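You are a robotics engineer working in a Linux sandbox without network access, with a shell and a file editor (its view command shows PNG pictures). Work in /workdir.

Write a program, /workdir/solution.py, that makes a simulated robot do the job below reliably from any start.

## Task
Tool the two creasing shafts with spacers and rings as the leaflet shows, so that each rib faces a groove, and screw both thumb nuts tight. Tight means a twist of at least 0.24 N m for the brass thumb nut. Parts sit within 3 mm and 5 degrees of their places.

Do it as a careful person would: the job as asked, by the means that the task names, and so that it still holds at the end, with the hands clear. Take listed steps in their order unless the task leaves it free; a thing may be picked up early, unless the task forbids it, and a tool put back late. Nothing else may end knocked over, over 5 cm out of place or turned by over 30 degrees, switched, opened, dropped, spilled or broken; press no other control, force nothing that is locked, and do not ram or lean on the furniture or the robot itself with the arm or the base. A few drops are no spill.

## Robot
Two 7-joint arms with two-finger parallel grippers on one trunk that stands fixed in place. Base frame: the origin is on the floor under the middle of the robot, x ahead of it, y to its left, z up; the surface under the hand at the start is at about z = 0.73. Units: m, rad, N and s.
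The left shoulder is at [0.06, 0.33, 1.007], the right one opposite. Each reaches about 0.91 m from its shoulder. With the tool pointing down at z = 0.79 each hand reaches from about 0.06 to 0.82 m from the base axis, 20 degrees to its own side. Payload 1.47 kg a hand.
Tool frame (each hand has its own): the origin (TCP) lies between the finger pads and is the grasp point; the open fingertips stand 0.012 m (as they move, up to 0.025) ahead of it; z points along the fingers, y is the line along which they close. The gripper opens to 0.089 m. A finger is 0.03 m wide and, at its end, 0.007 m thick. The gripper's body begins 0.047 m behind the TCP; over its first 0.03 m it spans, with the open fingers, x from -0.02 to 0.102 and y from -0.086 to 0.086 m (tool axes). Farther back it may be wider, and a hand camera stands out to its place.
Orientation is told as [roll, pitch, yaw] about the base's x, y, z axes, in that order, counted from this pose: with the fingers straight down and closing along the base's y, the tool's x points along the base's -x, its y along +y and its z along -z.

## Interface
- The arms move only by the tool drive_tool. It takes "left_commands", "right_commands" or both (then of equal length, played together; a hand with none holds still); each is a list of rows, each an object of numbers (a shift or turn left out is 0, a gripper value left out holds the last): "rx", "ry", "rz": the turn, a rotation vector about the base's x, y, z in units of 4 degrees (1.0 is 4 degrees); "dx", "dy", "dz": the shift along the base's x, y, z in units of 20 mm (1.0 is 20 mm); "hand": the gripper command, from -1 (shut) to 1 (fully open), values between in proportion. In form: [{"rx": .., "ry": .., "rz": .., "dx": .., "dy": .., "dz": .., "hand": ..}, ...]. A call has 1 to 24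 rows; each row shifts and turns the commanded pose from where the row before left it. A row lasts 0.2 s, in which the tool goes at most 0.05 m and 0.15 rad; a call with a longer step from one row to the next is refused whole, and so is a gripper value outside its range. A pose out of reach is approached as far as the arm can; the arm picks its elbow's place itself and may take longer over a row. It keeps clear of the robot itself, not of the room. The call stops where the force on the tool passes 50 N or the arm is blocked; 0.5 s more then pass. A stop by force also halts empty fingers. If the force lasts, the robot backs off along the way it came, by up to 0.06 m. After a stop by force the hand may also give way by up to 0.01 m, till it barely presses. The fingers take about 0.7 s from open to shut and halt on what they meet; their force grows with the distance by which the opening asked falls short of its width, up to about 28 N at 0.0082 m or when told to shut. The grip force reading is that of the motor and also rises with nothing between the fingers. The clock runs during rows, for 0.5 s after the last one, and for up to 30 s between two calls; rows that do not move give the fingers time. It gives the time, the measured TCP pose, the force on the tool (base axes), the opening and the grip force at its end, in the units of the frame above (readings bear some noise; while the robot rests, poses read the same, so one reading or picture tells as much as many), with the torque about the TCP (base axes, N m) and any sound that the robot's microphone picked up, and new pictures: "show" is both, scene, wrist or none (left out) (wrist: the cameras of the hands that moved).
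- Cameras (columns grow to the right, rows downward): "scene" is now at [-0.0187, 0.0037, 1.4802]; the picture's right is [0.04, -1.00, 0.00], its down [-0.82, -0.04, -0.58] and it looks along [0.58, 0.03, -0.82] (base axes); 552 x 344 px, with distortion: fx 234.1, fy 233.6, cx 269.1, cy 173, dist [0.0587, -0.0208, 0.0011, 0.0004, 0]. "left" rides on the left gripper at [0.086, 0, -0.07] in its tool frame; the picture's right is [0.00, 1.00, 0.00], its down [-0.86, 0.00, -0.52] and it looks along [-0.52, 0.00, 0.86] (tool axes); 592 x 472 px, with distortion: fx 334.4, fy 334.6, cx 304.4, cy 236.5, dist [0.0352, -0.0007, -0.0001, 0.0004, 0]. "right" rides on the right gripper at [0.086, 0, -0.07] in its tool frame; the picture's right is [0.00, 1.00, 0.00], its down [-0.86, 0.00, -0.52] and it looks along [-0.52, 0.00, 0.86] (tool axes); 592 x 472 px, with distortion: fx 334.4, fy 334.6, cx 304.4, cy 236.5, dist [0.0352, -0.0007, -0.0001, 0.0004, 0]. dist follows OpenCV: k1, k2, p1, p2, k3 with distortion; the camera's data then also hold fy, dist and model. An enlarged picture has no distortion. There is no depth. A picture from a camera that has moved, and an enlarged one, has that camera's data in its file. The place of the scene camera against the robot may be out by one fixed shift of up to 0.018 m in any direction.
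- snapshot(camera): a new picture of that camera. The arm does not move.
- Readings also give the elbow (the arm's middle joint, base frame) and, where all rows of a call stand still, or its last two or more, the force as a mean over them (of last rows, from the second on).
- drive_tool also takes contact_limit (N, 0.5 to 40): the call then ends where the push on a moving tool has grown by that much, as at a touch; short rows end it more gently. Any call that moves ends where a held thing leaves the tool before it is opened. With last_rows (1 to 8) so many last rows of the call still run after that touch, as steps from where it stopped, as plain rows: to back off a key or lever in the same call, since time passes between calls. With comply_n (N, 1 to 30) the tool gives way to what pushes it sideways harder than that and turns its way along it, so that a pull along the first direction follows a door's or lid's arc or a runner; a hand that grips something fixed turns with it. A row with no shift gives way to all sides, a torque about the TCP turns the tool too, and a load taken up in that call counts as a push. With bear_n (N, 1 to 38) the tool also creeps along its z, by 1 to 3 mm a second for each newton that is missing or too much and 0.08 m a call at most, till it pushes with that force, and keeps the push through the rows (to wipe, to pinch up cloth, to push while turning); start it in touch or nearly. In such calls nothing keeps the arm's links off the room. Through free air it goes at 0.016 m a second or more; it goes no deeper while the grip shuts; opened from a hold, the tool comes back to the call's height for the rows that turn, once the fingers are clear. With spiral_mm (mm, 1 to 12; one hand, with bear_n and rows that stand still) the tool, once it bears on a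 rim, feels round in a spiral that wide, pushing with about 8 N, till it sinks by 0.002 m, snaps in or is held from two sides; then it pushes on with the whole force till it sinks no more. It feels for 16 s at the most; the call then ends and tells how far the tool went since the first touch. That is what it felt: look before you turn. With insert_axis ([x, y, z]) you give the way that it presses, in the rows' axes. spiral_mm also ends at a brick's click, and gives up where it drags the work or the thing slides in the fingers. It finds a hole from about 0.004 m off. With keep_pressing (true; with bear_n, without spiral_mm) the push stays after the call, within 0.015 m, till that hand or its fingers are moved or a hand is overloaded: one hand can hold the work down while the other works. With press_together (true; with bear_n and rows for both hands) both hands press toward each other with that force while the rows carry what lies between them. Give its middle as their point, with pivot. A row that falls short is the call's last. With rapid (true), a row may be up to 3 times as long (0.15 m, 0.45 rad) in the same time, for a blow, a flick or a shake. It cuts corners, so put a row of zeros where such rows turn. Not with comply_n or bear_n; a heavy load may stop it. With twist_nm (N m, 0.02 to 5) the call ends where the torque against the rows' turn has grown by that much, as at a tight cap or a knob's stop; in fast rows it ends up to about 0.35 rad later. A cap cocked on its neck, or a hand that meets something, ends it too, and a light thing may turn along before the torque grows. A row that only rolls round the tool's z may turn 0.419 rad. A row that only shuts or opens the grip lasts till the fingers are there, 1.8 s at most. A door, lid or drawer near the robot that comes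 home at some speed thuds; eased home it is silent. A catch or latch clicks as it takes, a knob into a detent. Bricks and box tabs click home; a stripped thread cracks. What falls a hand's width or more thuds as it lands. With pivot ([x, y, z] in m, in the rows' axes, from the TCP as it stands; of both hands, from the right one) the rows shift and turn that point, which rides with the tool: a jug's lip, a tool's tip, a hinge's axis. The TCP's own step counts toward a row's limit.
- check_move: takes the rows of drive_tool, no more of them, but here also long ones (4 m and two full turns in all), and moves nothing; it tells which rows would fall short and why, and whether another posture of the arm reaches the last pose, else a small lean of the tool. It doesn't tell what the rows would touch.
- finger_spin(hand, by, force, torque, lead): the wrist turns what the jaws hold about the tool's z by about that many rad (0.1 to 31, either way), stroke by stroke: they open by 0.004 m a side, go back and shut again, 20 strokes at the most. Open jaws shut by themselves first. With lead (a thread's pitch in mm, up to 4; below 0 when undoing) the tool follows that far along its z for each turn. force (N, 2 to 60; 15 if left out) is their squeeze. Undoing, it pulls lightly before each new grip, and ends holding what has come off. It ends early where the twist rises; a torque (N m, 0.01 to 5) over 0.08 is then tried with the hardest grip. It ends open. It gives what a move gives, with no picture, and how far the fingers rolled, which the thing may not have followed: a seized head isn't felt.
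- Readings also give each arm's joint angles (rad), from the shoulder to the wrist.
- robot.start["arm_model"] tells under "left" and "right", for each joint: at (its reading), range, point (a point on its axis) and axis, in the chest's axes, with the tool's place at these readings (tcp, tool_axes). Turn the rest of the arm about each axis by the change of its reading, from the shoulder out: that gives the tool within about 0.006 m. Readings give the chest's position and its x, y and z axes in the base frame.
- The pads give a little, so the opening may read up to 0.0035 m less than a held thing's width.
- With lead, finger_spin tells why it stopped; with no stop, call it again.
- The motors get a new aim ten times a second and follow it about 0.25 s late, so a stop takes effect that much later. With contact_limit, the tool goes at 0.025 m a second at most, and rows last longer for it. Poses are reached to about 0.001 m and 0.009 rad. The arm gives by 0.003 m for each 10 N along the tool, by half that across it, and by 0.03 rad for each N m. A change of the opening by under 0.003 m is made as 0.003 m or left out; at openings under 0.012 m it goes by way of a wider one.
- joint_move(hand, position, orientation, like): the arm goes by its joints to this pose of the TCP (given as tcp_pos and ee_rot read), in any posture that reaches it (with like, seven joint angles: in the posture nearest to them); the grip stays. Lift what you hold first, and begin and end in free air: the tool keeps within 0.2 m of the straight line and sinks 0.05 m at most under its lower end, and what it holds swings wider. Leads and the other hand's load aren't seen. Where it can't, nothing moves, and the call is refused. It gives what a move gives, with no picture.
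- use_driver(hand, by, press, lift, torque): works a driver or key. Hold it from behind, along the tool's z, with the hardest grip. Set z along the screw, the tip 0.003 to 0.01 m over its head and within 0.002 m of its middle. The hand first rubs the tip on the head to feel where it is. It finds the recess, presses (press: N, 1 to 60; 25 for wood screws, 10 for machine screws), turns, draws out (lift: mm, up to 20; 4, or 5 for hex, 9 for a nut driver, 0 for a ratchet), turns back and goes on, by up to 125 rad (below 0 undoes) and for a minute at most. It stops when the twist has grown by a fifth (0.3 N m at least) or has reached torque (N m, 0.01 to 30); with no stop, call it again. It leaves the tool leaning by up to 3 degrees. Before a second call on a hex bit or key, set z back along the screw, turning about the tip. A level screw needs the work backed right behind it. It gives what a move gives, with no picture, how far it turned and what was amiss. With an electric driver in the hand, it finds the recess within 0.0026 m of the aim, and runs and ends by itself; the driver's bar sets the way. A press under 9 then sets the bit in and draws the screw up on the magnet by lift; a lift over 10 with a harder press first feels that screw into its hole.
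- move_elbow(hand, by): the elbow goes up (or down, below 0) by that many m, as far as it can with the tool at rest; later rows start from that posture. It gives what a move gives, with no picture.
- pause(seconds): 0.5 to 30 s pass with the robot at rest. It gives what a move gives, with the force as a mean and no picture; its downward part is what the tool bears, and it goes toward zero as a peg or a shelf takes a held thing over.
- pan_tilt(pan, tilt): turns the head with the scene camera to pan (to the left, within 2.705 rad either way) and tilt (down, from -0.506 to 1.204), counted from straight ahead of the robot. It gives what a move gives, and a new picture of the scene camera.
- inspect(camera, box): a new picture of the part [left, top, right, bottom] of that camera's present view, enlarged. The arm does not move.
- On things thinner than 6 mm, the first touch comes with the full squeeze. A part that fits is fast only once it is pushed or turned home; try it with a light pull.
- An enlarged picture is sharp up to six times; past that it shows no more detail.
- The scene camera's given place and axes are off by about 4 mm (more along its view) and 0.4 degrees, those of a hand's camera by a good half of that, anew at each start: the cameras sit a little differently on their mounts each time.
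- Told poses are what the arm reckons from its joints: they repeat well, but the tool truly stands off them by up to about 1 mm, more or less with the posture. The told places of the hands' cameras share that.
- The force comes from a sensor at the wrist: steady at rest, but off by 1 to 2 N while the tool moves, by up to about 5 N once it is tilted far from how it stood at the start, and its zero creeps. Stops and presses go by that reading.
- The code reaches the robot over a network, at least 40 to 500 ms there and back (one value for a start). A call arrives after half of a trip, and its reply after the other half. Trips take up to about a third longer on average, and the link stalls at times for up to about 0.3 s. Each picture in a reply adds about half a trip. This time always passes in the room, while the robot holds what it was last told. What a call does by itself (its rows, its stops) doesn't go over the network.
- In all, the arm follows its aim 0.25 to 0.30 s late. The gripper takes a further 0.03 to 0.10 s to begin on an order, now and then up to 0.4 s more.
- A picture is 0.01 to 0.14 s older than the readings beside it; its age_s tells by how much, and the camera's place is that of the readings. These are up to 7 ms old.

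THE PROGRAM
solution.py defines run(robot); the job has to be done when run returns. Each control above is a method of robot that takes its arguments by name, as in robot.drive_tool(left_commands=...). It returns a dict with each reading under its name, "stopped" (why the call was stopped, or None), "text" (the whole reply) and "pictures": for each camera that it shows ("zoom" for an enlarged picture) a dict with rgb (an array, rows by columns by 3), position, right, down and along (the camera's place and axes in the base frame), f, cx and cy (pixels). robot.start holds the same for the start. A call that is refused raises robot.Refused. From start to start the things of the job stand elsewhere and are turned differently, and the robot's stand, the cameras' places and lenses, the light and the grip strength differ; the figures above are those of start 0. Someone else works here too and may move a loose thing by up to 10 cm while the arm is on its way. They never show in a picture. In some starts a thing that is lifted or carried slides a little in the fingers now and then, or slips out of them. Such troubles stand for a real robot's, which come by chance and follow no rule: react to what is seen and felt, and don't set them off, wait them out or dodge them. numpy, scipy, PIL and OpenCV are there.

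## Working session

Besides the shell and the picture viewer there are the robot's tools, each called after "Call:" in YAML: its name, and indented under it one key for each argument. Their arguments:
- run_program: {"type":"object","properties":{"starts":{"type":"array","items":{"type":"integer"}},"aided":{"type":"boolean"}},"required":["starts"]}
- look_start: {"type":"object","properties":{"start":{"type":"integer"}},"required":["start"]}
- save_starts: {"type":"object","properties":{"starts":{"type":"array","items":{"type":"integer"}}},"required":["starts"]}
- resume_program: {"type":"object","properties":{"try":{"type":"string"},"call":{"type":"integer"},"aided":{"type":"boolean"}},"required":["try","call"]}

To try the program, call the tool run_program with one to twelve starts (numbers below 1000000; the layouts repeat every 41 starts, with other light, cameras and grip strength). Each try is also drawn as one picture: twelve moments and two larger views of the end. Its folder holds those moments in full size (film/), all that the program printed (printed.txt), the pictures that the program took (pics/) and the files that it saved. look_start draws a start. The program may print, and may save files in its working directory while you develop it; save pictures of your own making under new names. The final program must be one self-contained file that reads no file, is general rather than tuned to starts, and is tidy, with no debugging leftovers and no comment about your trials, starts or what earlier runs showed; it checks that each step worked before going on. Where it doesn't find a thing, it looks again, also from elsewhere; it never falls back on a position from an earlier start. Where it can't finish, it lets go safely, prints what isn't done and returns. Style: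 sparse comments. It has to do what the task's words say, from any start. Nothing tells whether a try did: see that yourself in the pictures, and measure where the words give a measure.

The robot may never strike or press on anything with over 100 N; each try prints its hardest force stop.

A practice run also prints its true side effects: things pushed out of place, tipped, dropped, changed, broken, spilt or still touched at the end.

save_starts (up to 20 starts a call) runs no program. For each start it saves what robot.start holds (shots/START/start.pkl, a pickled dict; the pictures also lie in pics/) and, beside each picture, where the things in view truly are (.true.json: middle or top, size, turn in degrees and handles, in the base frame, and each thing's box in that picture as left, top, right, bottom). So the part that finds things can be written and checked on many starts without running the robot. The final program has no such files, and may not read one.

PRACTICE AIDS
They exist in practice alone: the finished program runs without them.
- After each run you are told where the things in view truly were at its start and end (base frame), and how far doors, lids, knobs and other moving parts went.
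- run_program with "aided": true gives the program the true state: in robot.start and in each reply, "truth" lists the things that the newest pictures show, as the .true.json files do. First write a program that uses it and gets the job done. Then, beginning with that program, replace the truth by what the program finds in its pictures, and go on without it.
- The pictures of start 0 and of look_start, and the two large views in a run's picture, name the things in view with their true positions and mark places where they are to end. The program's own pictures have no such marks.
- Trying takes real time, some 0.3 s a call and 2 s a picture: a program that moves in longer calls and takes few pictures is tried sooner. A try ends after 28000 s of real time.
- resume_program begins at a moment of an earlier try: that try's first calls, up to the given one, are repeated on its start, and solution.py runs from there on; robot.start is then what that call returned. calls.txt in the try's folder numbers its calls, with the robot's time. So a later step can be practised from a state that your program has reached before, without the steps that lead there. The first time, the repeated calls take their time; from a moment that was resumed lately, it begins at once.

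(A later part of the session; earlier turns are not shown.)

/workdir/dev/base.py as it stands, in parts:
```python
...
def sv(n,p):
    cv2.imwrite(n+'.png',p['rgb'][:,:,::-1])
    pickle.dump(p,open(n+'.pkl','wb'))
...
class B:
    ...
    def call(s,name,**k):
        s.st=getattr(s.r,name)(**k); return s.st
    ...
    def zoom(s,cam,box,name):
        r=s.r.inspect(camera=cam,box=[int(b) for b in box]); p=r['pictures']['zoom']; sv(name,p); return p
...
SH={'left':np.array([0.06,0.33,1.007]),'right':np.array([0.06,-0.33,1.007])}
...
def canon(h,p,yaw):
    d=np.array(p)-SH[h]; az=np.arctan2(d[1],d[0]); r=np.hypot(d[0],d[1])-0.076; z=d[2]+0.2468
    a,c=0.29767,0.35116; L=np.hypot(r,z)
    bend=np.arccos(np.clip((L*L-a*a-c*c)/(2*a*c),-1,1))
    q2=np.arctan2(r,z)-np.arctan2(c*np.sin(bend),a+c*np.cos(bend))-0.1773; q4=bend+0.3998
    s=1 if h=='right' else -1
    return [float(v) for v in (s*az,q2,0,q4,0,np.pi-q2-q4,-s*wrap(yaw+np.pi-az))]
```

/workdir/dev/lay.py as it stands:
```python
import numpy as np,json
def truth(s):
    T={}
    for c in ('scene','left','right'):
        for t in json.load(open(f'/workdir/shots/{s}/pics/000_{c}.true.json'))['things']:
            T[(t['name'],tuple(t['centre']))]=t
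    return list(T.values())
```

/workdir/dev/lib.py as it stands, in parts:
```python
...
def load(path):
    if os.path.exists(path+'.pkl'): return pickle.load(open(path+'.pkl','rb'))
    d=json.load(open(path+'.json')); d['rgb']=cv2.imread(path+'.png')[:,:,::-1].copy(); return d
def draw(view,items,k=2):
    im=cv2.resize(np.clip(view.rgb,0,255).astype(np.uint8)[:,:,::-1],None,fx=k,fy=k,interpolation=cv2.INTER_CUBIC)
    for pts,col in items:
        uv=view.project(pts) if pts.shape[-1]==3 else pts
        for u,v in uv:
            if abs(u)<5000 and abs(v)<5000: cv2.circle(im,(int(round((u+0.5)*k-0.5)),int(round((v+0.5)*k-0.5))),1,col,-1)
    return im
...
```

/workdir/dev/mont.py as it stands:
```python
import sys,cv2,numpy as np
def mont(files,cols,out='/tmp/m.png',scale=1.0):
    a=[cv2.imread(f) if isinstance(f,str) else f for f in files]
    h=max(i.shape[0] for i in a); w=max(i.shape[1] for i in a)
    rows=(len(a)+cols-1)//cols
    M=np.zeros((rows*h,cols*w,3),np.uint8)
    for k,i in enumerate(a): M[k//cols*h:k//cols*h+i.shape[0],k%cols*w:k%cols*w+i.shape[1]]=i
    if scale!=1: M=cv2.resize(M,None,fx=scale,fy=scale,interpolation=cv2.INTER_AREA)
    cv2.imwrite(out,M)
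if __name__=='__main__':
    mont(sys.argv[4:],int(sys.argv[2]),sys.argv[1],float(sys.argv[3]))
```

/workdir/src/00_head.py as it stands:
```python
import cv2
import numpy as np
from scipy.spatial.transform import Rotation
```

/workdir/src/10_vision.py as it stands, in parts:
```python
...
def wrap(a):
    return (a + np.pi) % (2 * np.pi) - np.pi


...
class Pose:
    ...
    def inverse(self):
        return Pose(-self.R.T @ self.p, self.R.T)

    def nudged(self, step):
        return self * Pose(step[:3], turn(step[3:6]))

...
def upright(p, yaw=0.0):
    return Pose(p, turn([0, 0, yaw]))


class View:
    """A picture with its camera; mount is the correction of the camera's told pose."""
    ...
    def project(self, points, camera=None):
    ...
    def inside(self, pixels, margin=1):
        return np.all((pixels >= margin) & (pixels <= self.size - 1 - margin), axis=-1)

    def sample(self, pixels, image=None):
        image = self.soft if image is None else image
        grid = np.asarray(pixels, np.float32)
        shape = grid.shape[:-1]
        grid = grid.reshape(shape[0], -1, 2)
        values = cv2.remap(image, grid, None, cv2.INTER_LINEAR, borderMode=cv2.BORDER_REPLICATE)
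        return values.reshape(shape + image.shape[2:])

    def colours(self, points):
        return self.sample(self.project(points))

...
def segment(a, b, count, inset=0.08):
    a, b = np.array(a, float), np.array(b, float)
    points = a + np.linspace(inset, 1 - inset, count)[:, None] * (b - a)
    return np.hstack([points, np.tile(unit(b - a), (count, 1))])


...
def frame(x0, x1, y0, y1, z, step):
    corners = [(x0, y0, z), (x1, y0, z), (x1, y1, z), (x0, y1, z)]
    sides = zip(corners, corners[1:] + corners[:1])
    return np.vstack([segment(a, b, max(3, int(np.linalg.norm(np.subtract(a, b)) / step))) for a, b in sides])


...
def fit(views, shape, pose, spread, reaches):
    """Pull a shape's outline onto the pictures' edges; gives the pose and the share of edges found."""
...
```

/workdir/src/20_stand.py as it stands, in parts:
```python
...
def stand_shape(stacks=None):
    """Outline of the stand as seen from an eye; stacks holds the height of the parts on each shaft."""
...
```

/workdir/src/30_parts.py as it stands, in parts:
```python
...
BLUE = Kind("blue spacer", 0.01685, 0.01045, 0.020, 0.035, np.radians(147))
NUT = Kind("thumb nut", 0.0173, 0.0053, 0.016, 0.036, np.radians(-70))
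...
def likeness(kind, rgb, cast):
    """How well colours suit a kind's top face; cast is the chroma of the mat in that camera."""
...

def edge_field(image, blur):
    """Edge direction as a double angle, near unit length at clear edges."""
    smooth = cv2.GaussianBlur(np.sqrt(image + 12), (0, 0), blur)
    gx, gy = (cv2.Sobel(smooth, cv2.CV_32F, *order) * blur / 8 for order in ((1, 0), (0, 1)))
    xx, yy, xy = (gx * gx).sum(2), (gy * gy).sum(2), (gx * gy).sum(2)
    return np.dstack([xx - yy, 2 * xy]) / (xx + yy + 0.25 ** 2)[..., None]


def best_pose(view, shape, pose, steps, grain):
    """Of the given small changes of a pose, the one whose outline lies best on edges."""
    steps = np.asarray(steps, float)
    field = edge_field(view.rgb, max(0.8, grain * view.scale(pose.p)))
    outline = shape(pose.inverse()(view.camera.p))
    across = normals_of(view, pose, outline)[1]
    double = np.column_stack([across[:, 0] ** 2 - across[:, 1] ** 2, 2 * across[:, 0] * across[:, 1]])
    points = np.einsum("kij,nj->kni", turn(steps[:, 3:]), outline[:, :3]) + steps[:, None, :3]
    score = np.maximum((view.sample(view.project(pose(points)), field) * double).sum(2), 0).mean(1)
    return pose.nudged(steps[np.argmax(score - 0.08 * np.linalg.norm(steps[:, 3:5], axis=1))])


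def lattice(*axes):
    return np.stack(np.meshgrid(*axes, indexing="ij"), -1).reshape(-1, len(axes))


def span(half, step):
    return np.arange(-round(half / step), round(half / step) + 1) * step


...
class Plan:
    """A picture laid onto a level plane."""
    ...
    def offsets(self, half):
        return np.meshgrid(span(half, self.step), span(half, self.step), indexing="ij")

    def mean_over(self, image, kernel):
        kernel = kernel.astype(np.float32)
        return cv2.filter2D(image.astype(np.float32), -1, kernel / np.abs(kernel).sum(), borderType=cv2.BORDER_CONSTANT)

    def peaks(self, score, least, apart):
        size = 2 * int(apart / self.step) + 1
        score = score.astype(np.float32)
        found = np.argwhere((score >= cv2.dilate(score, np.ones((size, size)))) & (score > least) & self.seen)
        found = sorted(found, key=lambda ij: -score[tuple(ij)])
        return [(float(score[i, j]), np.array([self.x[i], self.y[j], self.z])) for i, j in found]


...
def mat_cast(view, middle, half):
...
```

View /tmp/m.png

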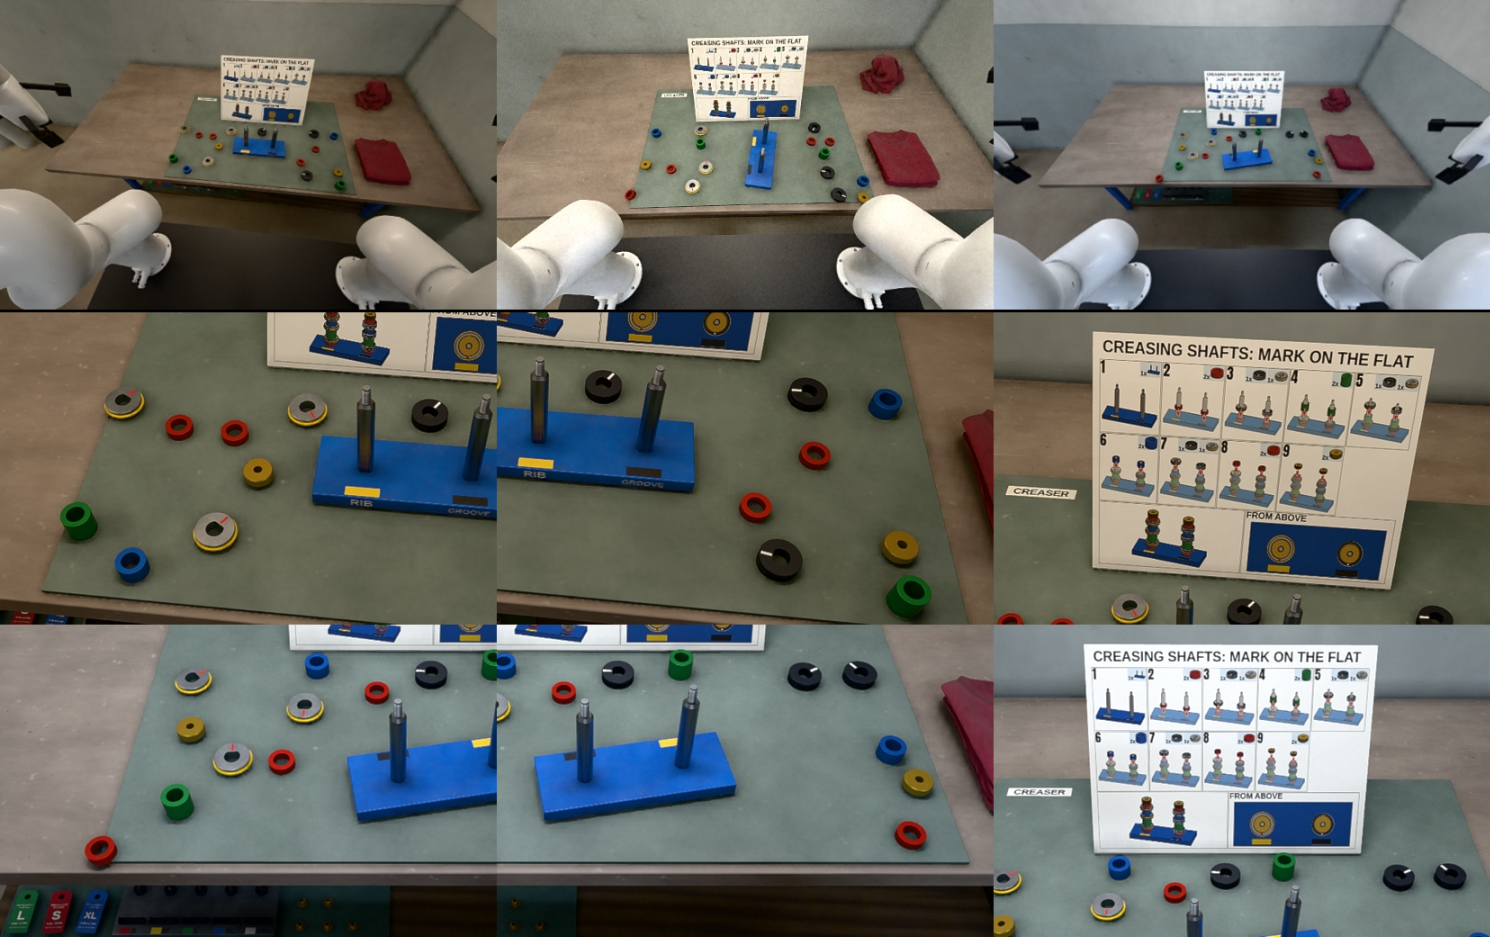

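```bash
cd /workdir/dev; python3 - <<'E'
from lib import *
P=[];L=[]
for s in range(40):
    T=truth(s)
    for t in T:
        if 'leaf' in t['name']: L.append((s,*t['centre'],t['yaw'],*t['size']))
        elif 'stand' not in t['name']: P.append(t['centre'])
P=np.array(P); print(P.min(0),P.max(0))
L=np.array(L); print(len(L)); print(L.min(0),L.max(0)) if len(L) else 0
for s in range(0,40,3):
    d=pickle.load(open(f'../shots/{s}/start.pkl','rb')); p=d['pictures']['scene']; print(s,p['position'],p['f'],d['head pan, tilt'],d['left_tcp_pos'],d['right_tcp_pos'],d['chest position'])
print(d.keys()); print(d['arm_model']['left'])
E
```

```text
[ 0.215 -0.56   0.74 ] [0.857 0.509 0.751]
1
[ 17.      0.661  -0.205   0.869 -91.      0.42    0.193   0.265] [ 17.      0.661  -0.205   0.869 -91.      0.42    0.193   0.265]
0 [-0.0187  0.0037  1.4802] 234.1 [0.044, 0.956] [0.4357, 0.2677, 1.0169] [0.4435, -0.1328, 1.0455] [0.0, 0.0, 1.007]
3 [-0.0168 -0.0108  1.4831] 246.6 [-0.126, 0.922] [0.4402, 0.1424, 1.0476] [0.3878, -0.2523, 1.0795] [0.0, -0.0001, 1.007]
6 [-0.0217  0.0089  1.4774] 230.9 [0.11, 0.99] [0.4076, 0.2198, 1.0773] [0.4355, -0.1561, 1.0216] [-0.0001, 0.0001, 1.0071]
9 [-0.0163 -0.0102  1.4835] 254.7 [-0.119, 0.916] [0.4107, 0.2129, 1.0724] [0.3687, -0.1316, 1.0736] [-0.0001, 0.0002, 1.007]
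12 [-0.0145  0.0226  1.4887] 275.0 [0.253, 0.857] [0.4963, 0.3494, 0.9933] [0.4571, -0.0689, 1.029] [-0.0001, 0.0001, 1.007]
15 [-0.0155 -0.0034  1.4837] 261.7 [-0.04, 0.915] [0.425, 0.1825, 1.0317] [0.4304, -0.235, 1.0987] [-0.0, -0.0001, 1.0069]
18 [-0.0251 -0.0092  1.4741] 236.6 [-0.12, 1.031] [0.3657, 0.1406, 1.0877] [0.4077, -0.2196, 1.0347] [0.0001, -0.0001, 1.0069]
21 [-0.011   0.006   1.4899] 243.2 [0.066, 0.845] [0.4011, 0.2307, 1.036] [0.4924, -0.1132, 1.0509] [-0.0, -0.0001, 1.0069]
24 [-0.0183 -0.0115  1.4814] 231.4 [-0.136, 0.941] [0.3723, 0.1218, 1.0704] [0.4075, -0.2199, 1.0276] [0.0, 0.0, 1.0069]
27 [-0.0133 -0.0046  1.4866] 245.5 [-0.052, 0.881] [0.4727, 0.2485, 1.0134] [0.3744, -0.1145, 1.0795] [0.0, -0.0001, 1.0071]
30 [-0.0134 -0.0056  1.4865] 278.0 [-0.063, 0.881] [0.378, 0.1049, 1.0722] [0.3844, -0.257, 1.0792] [0.0001, 0.0001, 1.007]
33 [-0.0179  0.0137  1.4822] 230.5 [0.161, 0.932] [0.406, 0.2217, 1.0556] [0.3827, -0.0839, 1.0723] [-0.0001, -0.0001, 1.007]
36 [-0.0154 -0.0039  1.4841] 209.1 [-0.045, 0.911] [0.4068, 0.2192, 1.0985] [0.3735, -0.1173, 1.0942] [0.0001, -0.0, 1.0071]
39 [-0.0107  0.004   1.4901] 223.8 [0.044, 0.843] [0.4163, 0.2913, 1.0565] [0.4609, -0.0362, 1.0204] [-0.0001, -0.0001, 1.0068]
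dict_keys(['stopped', 'text', 'time_s', 'left_tcp_pos', 'left_ee_rot', 'left_wrist_force', 'left_wrist_torque', 'left_gripper_width', 'left_grasp_force', 'left_joint angles', 'left_elbow', 'right_tcp_pos', 'right_ee_rot', 'right_wrist_force', 'right_wrist_torque', 'right_gripper_width', 'right_grasp_force', 'right_joint angles', 'right_elbow', 'chest position', 'chest axes', 'head pan, tilt', 'pictures', 'arm_model'])
{'at': [0.8327, -0.50894, -0.56723, 2.17782, -0.26878, 1.40674, -2.77036], 'range': [[-3.05433, 3.05433], [-2.02458, 2.05949], [-3.05433, 3.05433], [-0.05236, 3.15905], [-3.05433, 3.05433], [-1.65806, 3.10669], [-3.05433, 3.05433]], 'point': [[0.06, 0.33, 0.0], [0.06, 0.33, 0.0], [-0.036, 0.4356, 0.2559], [0.0108, 0.426, 0.2774], [0.3447, 0.3188, 0.2962], [0.3447, 0.3188, 0.2962], [0.4159, 0.2913, 0.1994]], 'axis': [[0.0, 0.0, -1.0], [0.7398, 0.6728, 0.0], [0.3278, -0.3604, -0.8733], [0.3082, 0.9146, -0.2618], [-0.9205, 0.3561, 0.1606], [0.3609, 0.9326, 0.0003], [-0.0026, 0.0007, 1.0]], 'slides': [False, False, False, False, False, False, False], 'tcp': [0.4163, 0.2912, 0.0496], 'tool_axes': [[-1.0, -0.002, -0.0026], [-0.002, 1.0, -0.0007], [0.0026, -0.0007, -1.0]]}
```

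```bash
cd /workdir
cat src/00_head.py src/10_vision.py dev/base.py > solution.py; cat >> solution.py <<'E'

def run(robot):
    b=B(robot)
    sg={'left':1,'right':-1}
    def jm(h,p,phi):
        d=np.array(p)-SH[h]; yaw=float(wrap(np.arctan2(d[1],d[0])+phi-np.pi))
        r=b.call('joint_move',hand=h,position=[float(v) for v in p],orientation=[0,0,yaw],like=canon(h,p,yaw)); return yaw
    for h in sg: jm(h,[0.28,0.56*sg[h],1.08],-sg[h]*1.5)
    r=robot.pan_tilt(pan=0.0,tilt=0.92)
    p=r['pictures']['scene']; sv('s',p); pickle.dump(r.get('truth'),open('truth.pkl','wb'))
    v=View(p)
    def zq(pts,name):
        q=v.project(np.array(pts)); lo=np.maximum(q.min(0),0); hi=np.minimum(q.max(0),v.size-1)
        z=b.zoom('scene',[*lo,*hi],name); print(name,lo.round(),hi.round(),z['rgb'].shape,z['f'])
    k=0
    for x in (0.365,0.735):
        for y in (0.41,0,-0.41):
            zq([[x+i*0.215,y+j*0.235,0.745] for i in (-1,1) for j in (-1,1)],f't{k}'); k+=1
E
```

```text
(no output)
```

Call:
run_program:
  starts: [17,20]
  aided: true

```text
start 17: the program ran to its end; ended at 10 s after 9 calls; force stops 0; side effects: none; picture: runs/011_start17/film.png
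truly, at the start (base frame, m): creasing shaft stand middle [0.424, -0.113, 0.813], turned 0.0 degrees; red spacer middle [0.248, -0.065, 0.742], turned 0.0 degrees; rib ring middle [0.245, -0.003, 0.743], turned 12.0 degrees; green spacer middle [0.316, 0.212, 0.748], turned -58.0 degrees; rib ring middle [0.315, -0.01, 0.743], turned 76.0 degrees; blue spacer middle [0.465, -0.009, 0.746], turned 18.0 degrees; rib ring middle [0.246, 0.157, 0.743], turned -166.0 degrees; red spacer middle [0.538, 0.08, 0.742], turned 31.0 degrees; red spacer middle [0.494, -0.237, 0.742], turned 127.0 degrees; groove ring middle [0.286, -0.214, 0.743], turned 131.0 degrees; green spacer middle [0.52, -0.424, 0.751], turned 55.0 degrees; blue spacer middle [0.403, -0.56, 0.746], turned -31.0 degrees; groove ring middle [0.479, -0.359, 0.743], turned -93.0 degrees; red spacer middle [0.215, -0.139, 0.742], turned -97.0 degrees; brass thumb nut middle [0.421, 0.11, 0.744], turned 44.0 degrees; creaser leaflet middle [0.661, -0.205, 0.869], turned -91.0 degrees
truly, at the end (base frame, m): creasing shaft stand middle [0.424, -0.113, 0.813], turned 0.0 degrees; red spacer middle [0.248, -0.065, 0.742], turned 0.0 degrees; rib ring middle [0.245, -0.003, 0.743], turned 12.0 degrees; green spacer middle [0.316, 0.212, 0.748], turned -58.0 degrees; rib ring middle [0.315, -0.01, 0.743], turned 76.0 degrees; blue spacer middle [0.465, -0.009, 0.746], turned 18.0 degrees; rib ring middle [0.246, 0.157, 0.743], turned -166.0 degrees; red spacer middle [0.538, 0.08, 0.742], turned 31.0 degrees; red spacer middle [0.494, -0.237, 0.742], turned 127.0 degrees; groove ring middle [0.286, -0.214, 0.743], turned 131.0 degrees; green spacer middle [0.52, -0.424, 0.751], turned 55.0 degrees; groove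 ring middle [0.264, -0.485, 0.743], turned -140.0 degrees; blue spacer middle [0.403, -0.56, 0.746], turned -31.0 degrees; groove ring middle [0.479, -0.359, 0.743], turned -93.0 degrees; red spacer middle [0.215, -0.139, 0.742], turned -97.0 degrees; brass thumb nut middle [0.421, 0.11, 0.744], turned 44.0 degrees
t0 [ 51. 166.] [228. 280.] (347, 552, 3) 695.8
t1 [191. 166.] [347. 277.] (347, 552, 3) 706.9
t2 [311. 166.] [488. 280.] (347, 552, 3) 696.3
t3 [107. 110.] [235. 178.] (347, 552, 3) 986.7
t4 [211. 111.] [327. 178.] (347, 552, 3) 1071.1
t5 [303. 110.] [432. 178.] (347, 552, 3) 987.9

start 20: the program ran to its end; ended at 8 s after 9 calls; force stops 0; side effects: none; picture: runs/011_start20/film.png
truly, at the start (base frame, m): creasing shaft stand middle [0.692, 0.05, 0.813], turned -90.0 degrees; red spacer middle [0.773, 0.415, 0.742], turned -179.0 degrees; rib ring middle [0.514, 0.396, 0.743], turned 39.0 degrees; green spacer middle [0.615, 0.268, 0.751], turned 82.0 degrees; rib ring middle [0.694, 0.3, 0.743], turned -124.0 degrees; blue spacer middle [0.518, 0.303, 0.746], turned -174.0 degrees; rib ring middle [0.575, 0.17, 0.743], turned -100.0 degrees; red spacer middle [0.829, 0.34, 0.742], turned -66.0 degrees; red spacer middle [0.798, -0.047, 0.742], turned -83.0 degrees; groove ring middle [0.689, -0.128, 0.743], turned 4.0 degrees; green spacer middle [0.552, -0.235, 0.751], turned -55.0 degrees; groove ring middle [0.605, 0.098, 0.743], turned -100.0 degrees; blue spacer middle [0.677, -0.29, 0.746], turned -90.0 degrees; groove ring middle [0.857, -0.235, 0.743], turned 47.0 degrees; red spacer middle [0.613, -0.286, 0.742], turned -73.0 degrees; brass thumb nut middle [0.664, 0.4, 0.744], turned -67.0 degrees
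truly, at the end (base frame, m): creasing shaft stand middle [0.692, 0.05, 0.813], turned -90.0 degrees; red spacer middle [0.773, 0.415, 0.742], turned -179.0 degrees; rib ring middle [0.514, 0.396, 0.743], turned 39.0 degrees; green spacer middle [0.615, 0.268, 0.751], turned 82.0 degrees; rib ring middle [0.694, 0.3, 0.743], turned -124.0 degrees; blue spacer middle [0.518, 0.303, 0.746], turned -174.0 degrees; rib ring middle [0.575, 0.17, 0.743], turned -100.0 degrees; red spacer middle [0.829, 0.34, 0.742], turned -66.0 degrees; red spacer middle [0.798, -0.047, 0.742], turned -83.0 degrees; groove ring middle [0.689, -0.128, 0.743], turned 4.0 degrees; green spacer middle [0.552, -0.235, 0.751], turned -55.0 degrees; groove ring middle [0.605, 0.098, 0.743], turned -100.0 degrees; blue spacer middle [0.677, -0.29, 0.746], turned -90.0 degrees; groove ring middle [0.857, -0.235, 0.743], turned 47.0 degrees; red spacer middle [0.613, -0.286, 0.742], turned -73.0 degrees; brass thumb nut middle [0.664, 0.4, 0.744], turned -67.0 degrees
t0 [  0. 165.] [216. 309.] (347, 552, 3) 692.6
t1 [170. 165.] [368. 305.] (347, 552, 3) 706.0
t2 [321. 165.] [546. 308.] (347, 552, 3) 692.6
t3 [63. 94.] [226. 180.] (347, 552, 3) 990.1
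t4 [195.  95.] [342. 179.] (347, 552, 3) 1071.8
t5 [312.  94.] [475. 179.] (347, 552, 3) 991.6
```

```bash
cd /workdir; python3 dev/mont.py /tmp/m.png 3 0.9 runs/011_start17/t{3,4,5,0,1,2}.png runs/011_start20/t{3,4,5,0,1,2}.png
```

```text
(no output)
```

View /tmp/m.png

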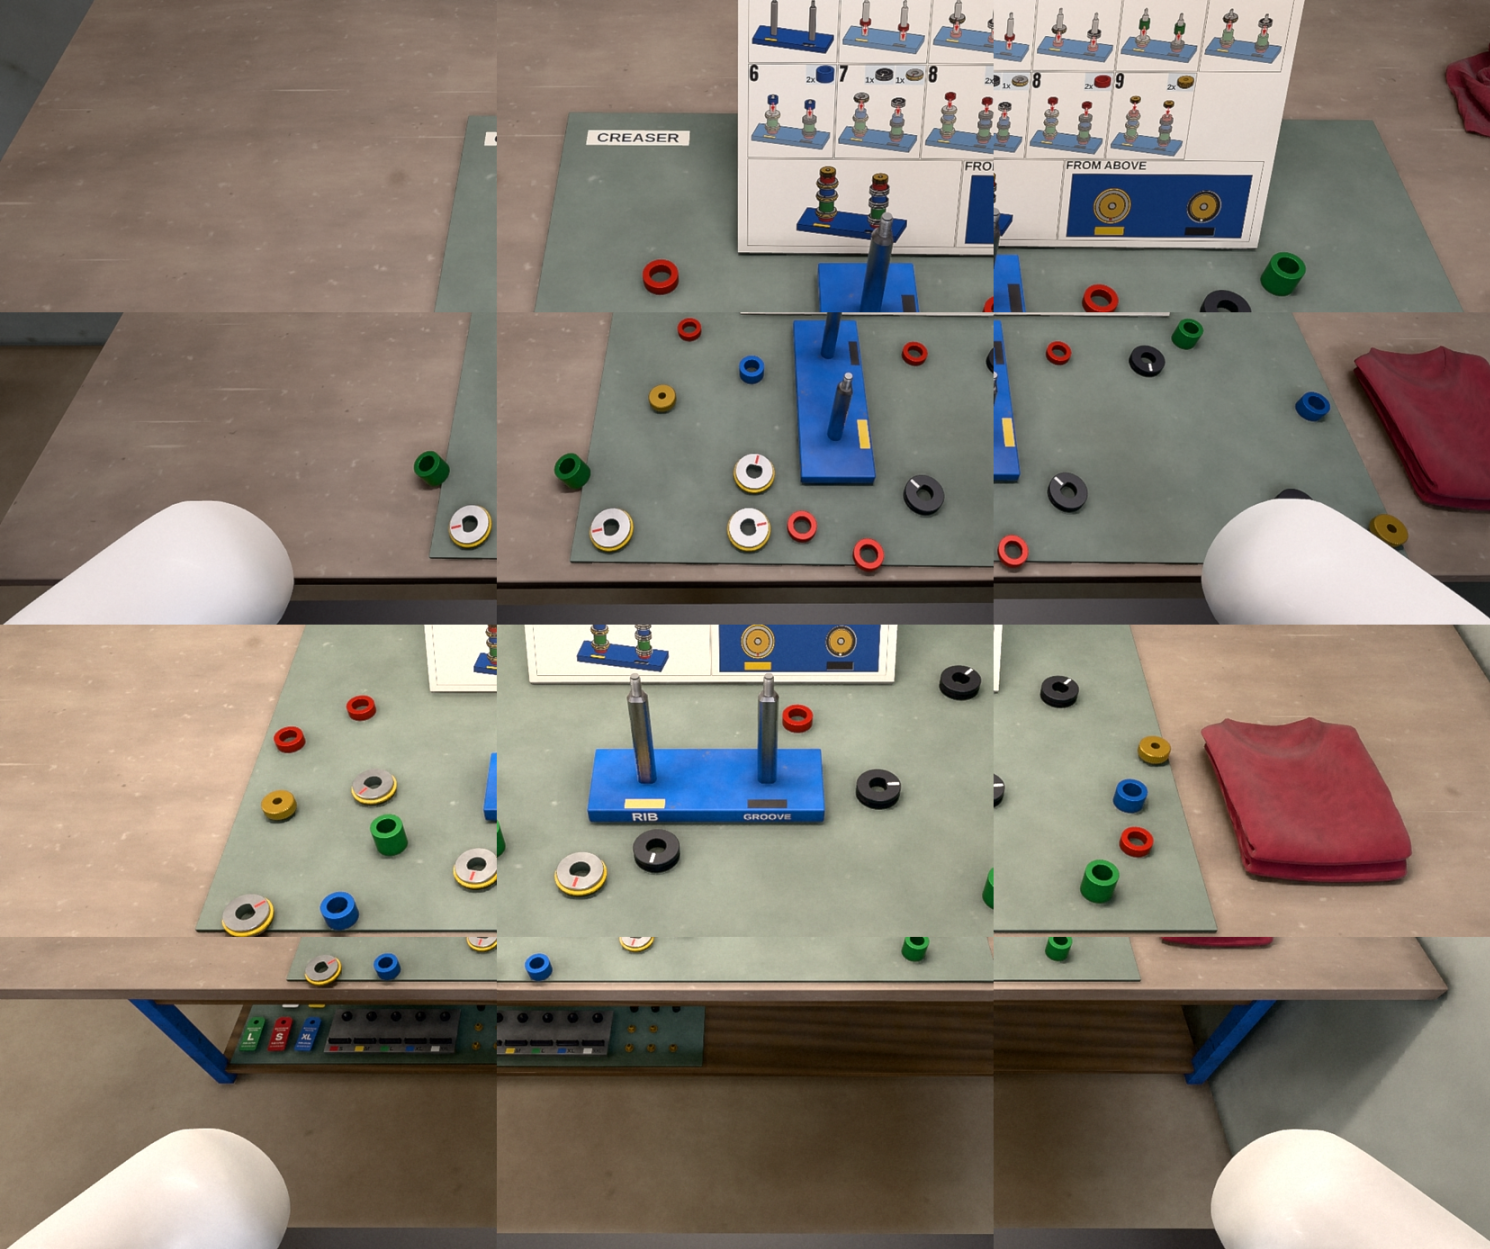

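```bash
cd /workdir; python3 - <<'E'
import re
s=open('src/30_parts.py').read()
# move the generic helpers into the vision module
def cut(s,name):
    m=re.search(r'^(def|class) '+name+r'\b.*?(?=^\S|\Z)',s,flags=re.S|re.M)
    # extend past the header line
    start=m.start(); nxt=re.search(r'\n\n\n(?=\S)',s[start:]); end=start+nxt.end() if nxt else len(s)
    return s[:start]+s[end:], s[start:end].rstrip()+'\n'
moved=[]
for n in ('lattice','span','ramp','chroma','edge_field','best_pose','Plan'):
    s,t=cut(s,n); moved.append(t)
open('src/30_parts.py','w').write(s)
v=open('src/10_vision.py').read().rstrip()+'\n\n\n'+'\n\n'.join(moved)
open('src/10_vision.py','w').write(v)
E
cat > src/35_bench.py <<'E'
# The leaflet's frame lies in the middle of its lower edge; it leans back along its x.
SHEET = np.array([(0, 0.21, 0.002), (0, -0.21, 0.002), (0.15, -0.21, 0.263), (0.15, 0.21, 0.263)])


def sheet_points(across, up):
    """Points of the leaflet's face, given as shares of its width from the left and of its height."""
    return SHEET[0] + np.multiply.outer(across, SHEET[1] - SHEET[0]) + np.multiply.outer(up, SHEET[3] - SHEET[0])


def sheet_shape(eye):
    return np.vstack([segment(a, b, 30, 0.03) for a, b in zip(SHEET, np.roll(SHEET, -1, 0))])


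def find_leaflet(view, level):
    """The leaflet as the place where a sheet of its size is brighter than what surrounds each edge."""
    bright = np.log(view.soft.min(axis=2) + 10)
    t = np.linspace(0.08, 0.92, 6)

    def rim(inset):
        sides = [(t, 0 * t + inset), (t, 0 * t + 1 - inset), (0 * t + inset * 0.7, t), (0 * t + 1 - inset * 0.7, t)]
        return np.vstack([sheet_points(*side) for side in sides])

    points = np.vstack([rim(0.022), rim(-0.04)])
    feet = lattice(0.75 + span(0.36, 0.008), span(0.45, 0.008), [level])
    best = (0.0, None)
    for yaw in span(0.3, 0.06):
        pixels = view.project(feet[:, None] + upright([0, 0, 0], yaw)(points))
        inner, outer = np.split(view.sample(pixels, bright), 2, axis=1)
        score = np.clip(inner - outer, -0.3, 0.3).mean(axis=1) * view.inside(pixels).mean(axis=1)
        if score.max() > best[0]:
            best = (score.max(), upright(feet[score.argmax()], yaw))
    if best[0] < 0.15:
        return None
    return fit([view], sheet_shape, best[1], [0.01, 0.01, 0, 0, 0, 0.05], (0.012, 0.006))[0]


def covered(view, points, corners):
    """Which of the points are seen within the outline of a convex thing."""
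    hull = cv2.convexHull(view.project(corners).astype(np.float32))
    pixels = view.project(np.reshape(points, (-1, 3)))
    return np.array([cv2.pointPolygonTest(hull, (float(u), float(v)), False) >= 0 for u, v in pixels])


def spot_stand(view, leaflet, level):
    """Rough pose of the stand's blue plate, either way round."""
    middle = np.array([0.55, 0.0, level])
    plan = Plan(view, middle, (0.4, 0.55), level + PLATE[2], 0.004)
    blue = likeness(BLUE, plan.rgb, mat_cast(view, leaflet([-0.15, 0, 0]), (0.13, 0.3))) * plan.seen
    blue *= leaflet.inverse()(lattice(plan.x, plan.y, [level]))[:, 0].reshape(blue.shape) < 0.01
    dx, dy = plan.offsets(0.16)
    best = (0.4, None)
    for yaw in np.radians(np.arange(0, 180, 5)):
        outside = np.maximum(np.abs(dx * np.cos(yaw) + dy * np.sin(yaw)) - PLATE[0],
                             np.abs(dy * np.cos(yaw) - dx * np.sin(yaw)) - PLATE[1])
        score = plan.mean_over(blue, outside < 0) - plan.mean_over(blue, (outside > 0.002) & (outside < 0.02))
        for value, point in plan.peaks(score, best[0], 0.1)[:1]:
            best = (value, upright(point, yaw))
    return best[1]


def measure_stand(view, rough, stacks=None):
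    """The stand near a rough pose, turned the way its yellow label says; gives the pose and its support."""
    shape, options = stand_shape(stacks), []
    cast = mat_cast(view, rough.p - [0, 0, PLATE[2]], (0.16, 0.2))
    label = lattice(SHAFT_X["rib"] + span(0.015, 0.005), -0.036 + span(0.003, 0.003), [0])
    steps = lattice(span(0.018, 0.002), span(0.018, 0.002), [0], [0], [0], span(0.075, 0.025))
    for half_turn in (0, np.pi):
        pose = best_pose(view, shape, rough.nudged([0, 0, 0, 0, 0, half_turn]), steps, 0.001)
        pose, support = fit([view], shape, pose, [0.004, 0.004, 0.012, 0, 0, 0.03], (0.005, 0.003, 0.002, 0.0012))
        yellow = float(likeness(NUT, view.colours(pose(label)), cast).mean())
        options.append((support + yellow, pose, support * (yellow > 0.2)))
    return max(options, key=lambda option: option[0])[1:]
E
cd dev; cat > t2.py <<'E'
from lib import *
import time
ims=[];t0=time.time()
for s in range(40):
    d=pickle.load(open(f'../shots/{s}/start.pkl','rb')); T=truth(s)
    st=[t for t in T if 'stand' in t['name']][0]
    v=View(d['pictures']['scene'])
    L=find_leaflet(v,0.735)
    if L is None: print(s,'no leaflet'); continue
    r=spot_stand(v,L,0.735)
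    print(s,L.p[:2].round(3),round(np.degrees(L.yaw),1),'stand',None if r is None else ((r.p[:2]-st['centre'][:2]).round(3),round(np.degrees(wrap(2*(r.yaw-np.radians(st['yaw'])))/2))), 'rel',(np.array(st['centre'][:2])-L.p[:2]).round(2))
    a,u=np.meshgrid(np.linspace(-0.05,1.05,185),np.linspace(1.05,-0.05,132))
    ims.append(v.sample(v.project(L(sheet_points(a,u))),v.rgb).clip(0,255).astype(np.uint8)[:,:,::-1])
print(time.time()-t0); mont(ims,8)
E
python3 t2.py
```

```text
0 [0.684 0.06 ] 2.3 stand (array([ 0.004, -0.004]), 0) rel [-0.17  0.05]
1 [ 0.793 -0.043] 0.4 stand (array([ 0.008, -0.003]), -3) rel [-0.19 -0.08]
2 [ 0.789 -0.1  ] 1.0 stand (array([0.002, 0.001]), -6) rel [-0.09  0.  ]
3 [ 0.779 -0.107] -0.3 stand (array([ 0.011, -0.002]), 0) rel [-0.2   0.01]
4 [0.405 0.066] -0.3 stand (array([-0.331, -0.495]), 89) rel [ 0.19 -0.08]
5 [ 0.768 -0.087] -0.3 stand (array([-0.004,  0.008]), -2) rel [-0.21  0.04]
6 [0.677 0.008] -0.6 stand (array([0.003, 0.002]), 1) rel [-0.2  -0.01]
7 [ 0.821 -0.041] -1.0 stand (array([0.   , 0.002]), -5) rel [-0.18 -0.01]
8 [0.797 0.022] -3.4 stand (array([0.02 , 0.011]), 0) rel [-0.2  -0.03]
9 [ 0.767 -0.051] 0.8 stand (array([0.   , 0.002]), -5) rel [-0.18 -0.  ]
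10 [ 0.636 -0.048] 0.3 stand (array([ 0.007, -0.008]), 0) rel [-0.2  -0.04]
11 [0.768 0.026] -0.7 stand (array([-0.006,  0.   ]), 0) rel [-0.16  0.03]
12 [0.765 0.141] 2.3 stand (array([ 0.016, -0.001]), -3) rel [-0.14 -0.01]
13 [0.672 0.048] -0.1 stand (array([ 0.004, -0.002]), -1) rel [-0.17 -0.07]
14 [0.727 0.003] 0.4 stand (array([ 0.012, -0.004]), 0) rel [-0.18 -0.  ]
15 [ 0.725 -0.049] -0.2 stand (array([-0.001, -0.003]), 1) rel [-0.15  0.03]
16 [ 0.715 -0.04 ] -0.2 stand (array([0.   , 0.006]), 0) rel [-0.17 -0.01]
17 [ 0.584 -0.202] -0.6 stand (array([ 0.006, -0.003]), 0) rel [-0.16  0.09]
18 [ 0.624 -0.049] 1.9 stand (array([ 0.004, -0.   ]), 3) rel [-0.23  0.01]
19 [0.796 0.062] 1.0 stand (array([0.012, 0.001]), 0) rel [-0.2  -0.01]
20 [0.89  0.042] 4.3 stand (array([ 0.014, -0.006]), 0) rel [-0.2   0.01]
21 [0.856 0.065] 4.0 stand (array([0.009, 0.   ]), -2) rel [-0.19 -0.01]
22 [ 0.777 -0.038] -0.3 stand (array([ 0.004, -0.003]), 2) rel [-0.2   0.01]
23 [ 0.761 -0.051] 0.6 stand (array([0.002, 0.006]), 3) rel [-0.11 -0.04]
24 [ 0.731 -0.085] -2.8 stand (array([0.008, 0.004]), -5) rel [-0.19 -0.01]
25 [ 0.767 -0.046] -0.8 stand (array([ 0.002, -0.002]), 0) rel [-0.18 -0.  ]
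26 [ 0.83  -0.046] 0.0 stand (array([ 0.004, -0.006]), -1) rel [-0.24  0.06]
27 [0.853 0.021] 0.7 stand (array([0.015, 0.006]), 4) rel [-0.21 -0.02]
28 [0.823 0.009] -0.2 stand (array([0.   , 0.004]), -5) rel [-0.18 -0.01]
29 [ 0.677 -0.092] -0.5 stand (array([0.007, 0.004]), -1) rel [-0.21 -0.08]
30 [ 0.764 -0.124] 9.3 stand (array([ 0.013, -0.009]), 0) rel [-0.14  0.02]
31 [ 0.826 -0.046] -1.3 stand (array([0.008, 0.002]), 1) rel [-0.2  -0.01]
32 [ 0.719 -0.052] 0.2 stand (array([ 0.004, -0.006]), 0) rel [-0.18  0.  ]
33 [0.721 0.054] -0.9 stand (array([ 0.003, -0.002]), -4) rel [-0.13 -0.  ]
34 [0.737 0.109] -0.7 stand (array([0.016, 0.004]), 2) rel [-0.24  0.05]
35 [ 0.826 -0.036] -0.6 stand (array([0.001, 0.008]), 0) rel [-0.25 -0.02]
36 [0.752 0.018] 0.5 stand (array([ 0.01 , -0.002]), -2) rel [-0.19 -0.01]
37 [ 0.75  -0.002] 1.8 stand (array([ 0.006, -0.007]), -1) rel [-0.25  0.01]
38 [ 0.734 -0.108] 2.2 stand (array([0.01 , 0.006]), -1) rel [-0.2   0.01]
39 [0.827 0.145] -5.6 stand (array([-0.003,  0.003]), -2) rel [-0.15 -0.03]
20.33256506919861
```

View /tmp/m.png

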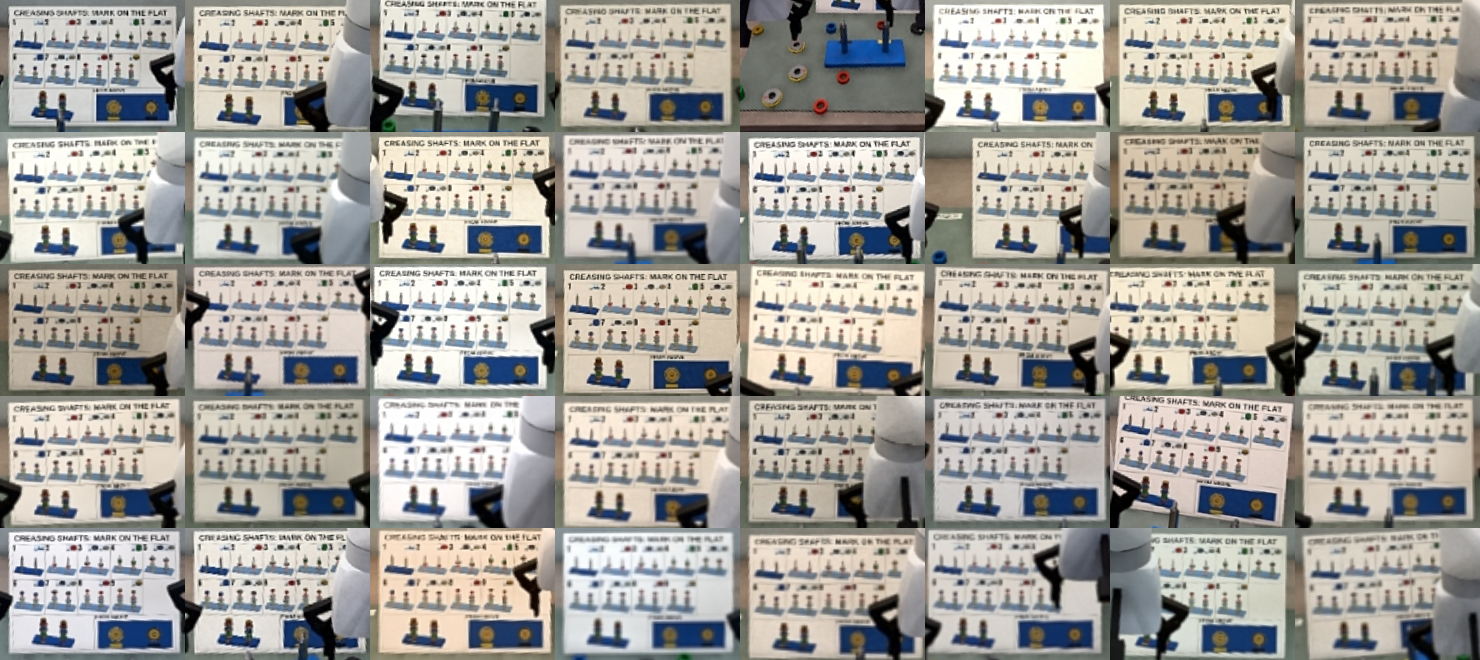

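```bash
cd /workdir; python3 - <<'E'
s=open('src/35_bench.py').read()
s=s.replace('''    """The leaflet as the place where a sheet of its size is brighter than what surrounds each edge."""''','''    """The place where a sheet of the leaflet's size is brighter than its surroundings and its dark panel."""''')
s=s.replace('''    points = np.vstack([rim(0.022), rim(-0.04)])
''','''    panel = 0.62 + 0.3 * t
    points = np.vstack([rim(0.022), sheet_points(0.75 + 0.2 * t, 0.33 + 0 * t), sheet_points(0.33 + 0.13 * t, 0.2 + 0 * t),
                        rim(-0.04), sheet_points(panel, 0.09 + 0 * t), sheet_points(panel, 0.18 + 0 * t)])
''')
s=s.replace("if best[0] < 0.15:","if best[0] < 0.17:")
s=s.replace("    return fit([view], sheet_shape,","    print(round(best[0],2),end=' ')\n    return fit([view], sheet_shape,")
open('src/35_bench.py','w').write(s)
E
cd dev; python3 t2.py | cut -c1-32 | paste - - - - ; sed -i '/print(round(best\[0\],2)/d' ../src/35_bench.py
cat > t3.py <<'E'
from lib import *
import time
ims=[]
for run,names in (('009_start14',['s0','sz0','sz1']),('009_start10',['s0','sz0','sz1']),('009_start35',['s0','sz0','sz1']),('011_start17',['s']+[f't{k}' for k in range(6)]),('011_start20',['s']+[f't{k}' for k in range(6)])):
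    T=pickle.load(open(f'../runs/{run}/truth.pkl','rb')); st=[t for t in T if 'stand' in t['name']][0]
    pics=[load(f'../runs/{run}/{n}') for n in names]
    v=View(pics[0]); L=find_leaflet(v,0.735); r=spot_stand(v,L,0.735)
    z=max(pics[1:],key=lambda p:View(p).inside(View(p).project(r(frame(-.12,.12,-.045,.045,0,.02)[:,:3]))).sum())
    S,sup=measure_stand(View(z),r)
    shift=np.r_[st['centre'][:2],0.756]-S.p
    print(run,'shift',shift.round(4),'dyaw',np.degrees(wrap(S.yaw-np.radians(st['yaw']))).round(1),round(sup,2))
    mount=np.r_[View(z).told.R.T@shift,0,0,0]
    v=View(pics[0],mount); L=find_leaflet(v,0.736); print('leaflet',L.p.round(3),np.degrees(L.yaw).round(1))
    if run.startswith('009_start1'):
        for n in ('left_v0','left_v3','right_v0','right_v3'):
            w=View(load(f'../runs/{run}/{n}')); ims.append(draw(w,[(L(sheet_shape(0)[:,:3]),(0,0,255))],1))
mont(ims,4,scale=0.65)
E
python3 t3.py
```

```text
0.24 0 [0.684 0.06 ] 2.2 stand (	0.21 1 [ 0.793 -0.043] 0.4 stand	0.27 2 [ 0.825 -0.095] -0.7 stan	0.29 3 [ 0.779 -0.107] -0.3 stan
0.19 4 [0.601 0.144] -4.2 stand 	0.27 5 [ 0.768 -0.087] -0.3 stan	0.23 6 [0.677 0.008] -0.6 stand 	0.22 7 [ 0.839 -0.013] 0.8 stand
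0.2 8 [0.787 0.015] -0.6 stand (	0.23 9 [ 0.767 -0.051] 0.8 stand	0.24 10 [ 0.636 -0.048] 0.3 stan	0.23 11 [0.767 0.026] -0.7 stand
0.21 12 [0.764 0.136] 0.7 stand 	0.2 13 [ 0.671 -0.048] -0.5 stan	0.25 14 [0.727 0.003] 0.4 stand 	0.3 15 [ 0.725 -0.049] -0.2 stan
0.25 16 [ 0.715 -0.04 ] -0.2 sta	0.28 17 [ 0.584 -0.202] -0.6 sta	0.23 18 [ 0.624 -0.049] 1.9 stan	0.23 19 [0.784 0.06 ] 0.7 stand 
0.24 20 [0.89  0.042] 4.3 stand 	0.2 21 [0.847 0.071] -0.5 stand 	0.23 22 [ 0.795 -0.013] 0.4 stan	0.22 23 [ 0.761 -0.051] 0.6 stan
0.23 24 [ 0.731 -0.085] -2.8 sta	0.27 25 [ 0.767 -0.046] -0.8 sta	0.21 26 [ 0.83  -0.046] 0.0 stan	0.22 27 [0.853 0.021] 0.7 stand 
0.19 28 [0.63  0.129] 0.0 stand 	0.26 29 [ 0.677 -0.092] -0.5 sta	0.23 30 [ 0.764 -0.124] 9.3 stan	0.28 31 [ 0.826 -0.046] -1.3 sta
0.28 32 [ 0.719 -0.052] 0.2 stan	0.21 33 [0.721 0.055] -0.9 stand	0.24 34 [0.737 0.109] -0.7 stand	0.3 35 [ 0.826 -0.036] -0.6 stan
0.23 36 [0.752 0.018] 0.5 stand 	0.26 37 [ 0.75  -0.002] 1.8 stan	0.24 38 [ 0.734 -0.108] 2.2 stan	0.2 39 [0.827 0.145] -5.6 stand 
27.070979833602905			
009_start14 shift [ 0.0029  0.0059 -0.0136] dyaw 0.7 0.89
leaflet [0.717 0.002 0.736] 0.2
009_start10 shift [-0.0036  0.0068 -0.0066] dyaw -0.7 0.93
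leaflet [ 0.625 -0.045  0.736] 0.4
009_start35 shift [-0.0074 -0.0082 -0.0005] dyaw 0.5 0.8
leaflet [ 0.816 -0.046  0.736] -0.7
011_start17 shift [-0.0036 -0.0011 -0.0141] dyaw -0.2 0.84
leaflet [ 0.57  -0.201  0.736] -1.5
011_start20 shift [-0.0009  0.0086 -0.0101] dyaw 0.2 0.81
leaflet [0.867 0.051 0.736] -0.1
```

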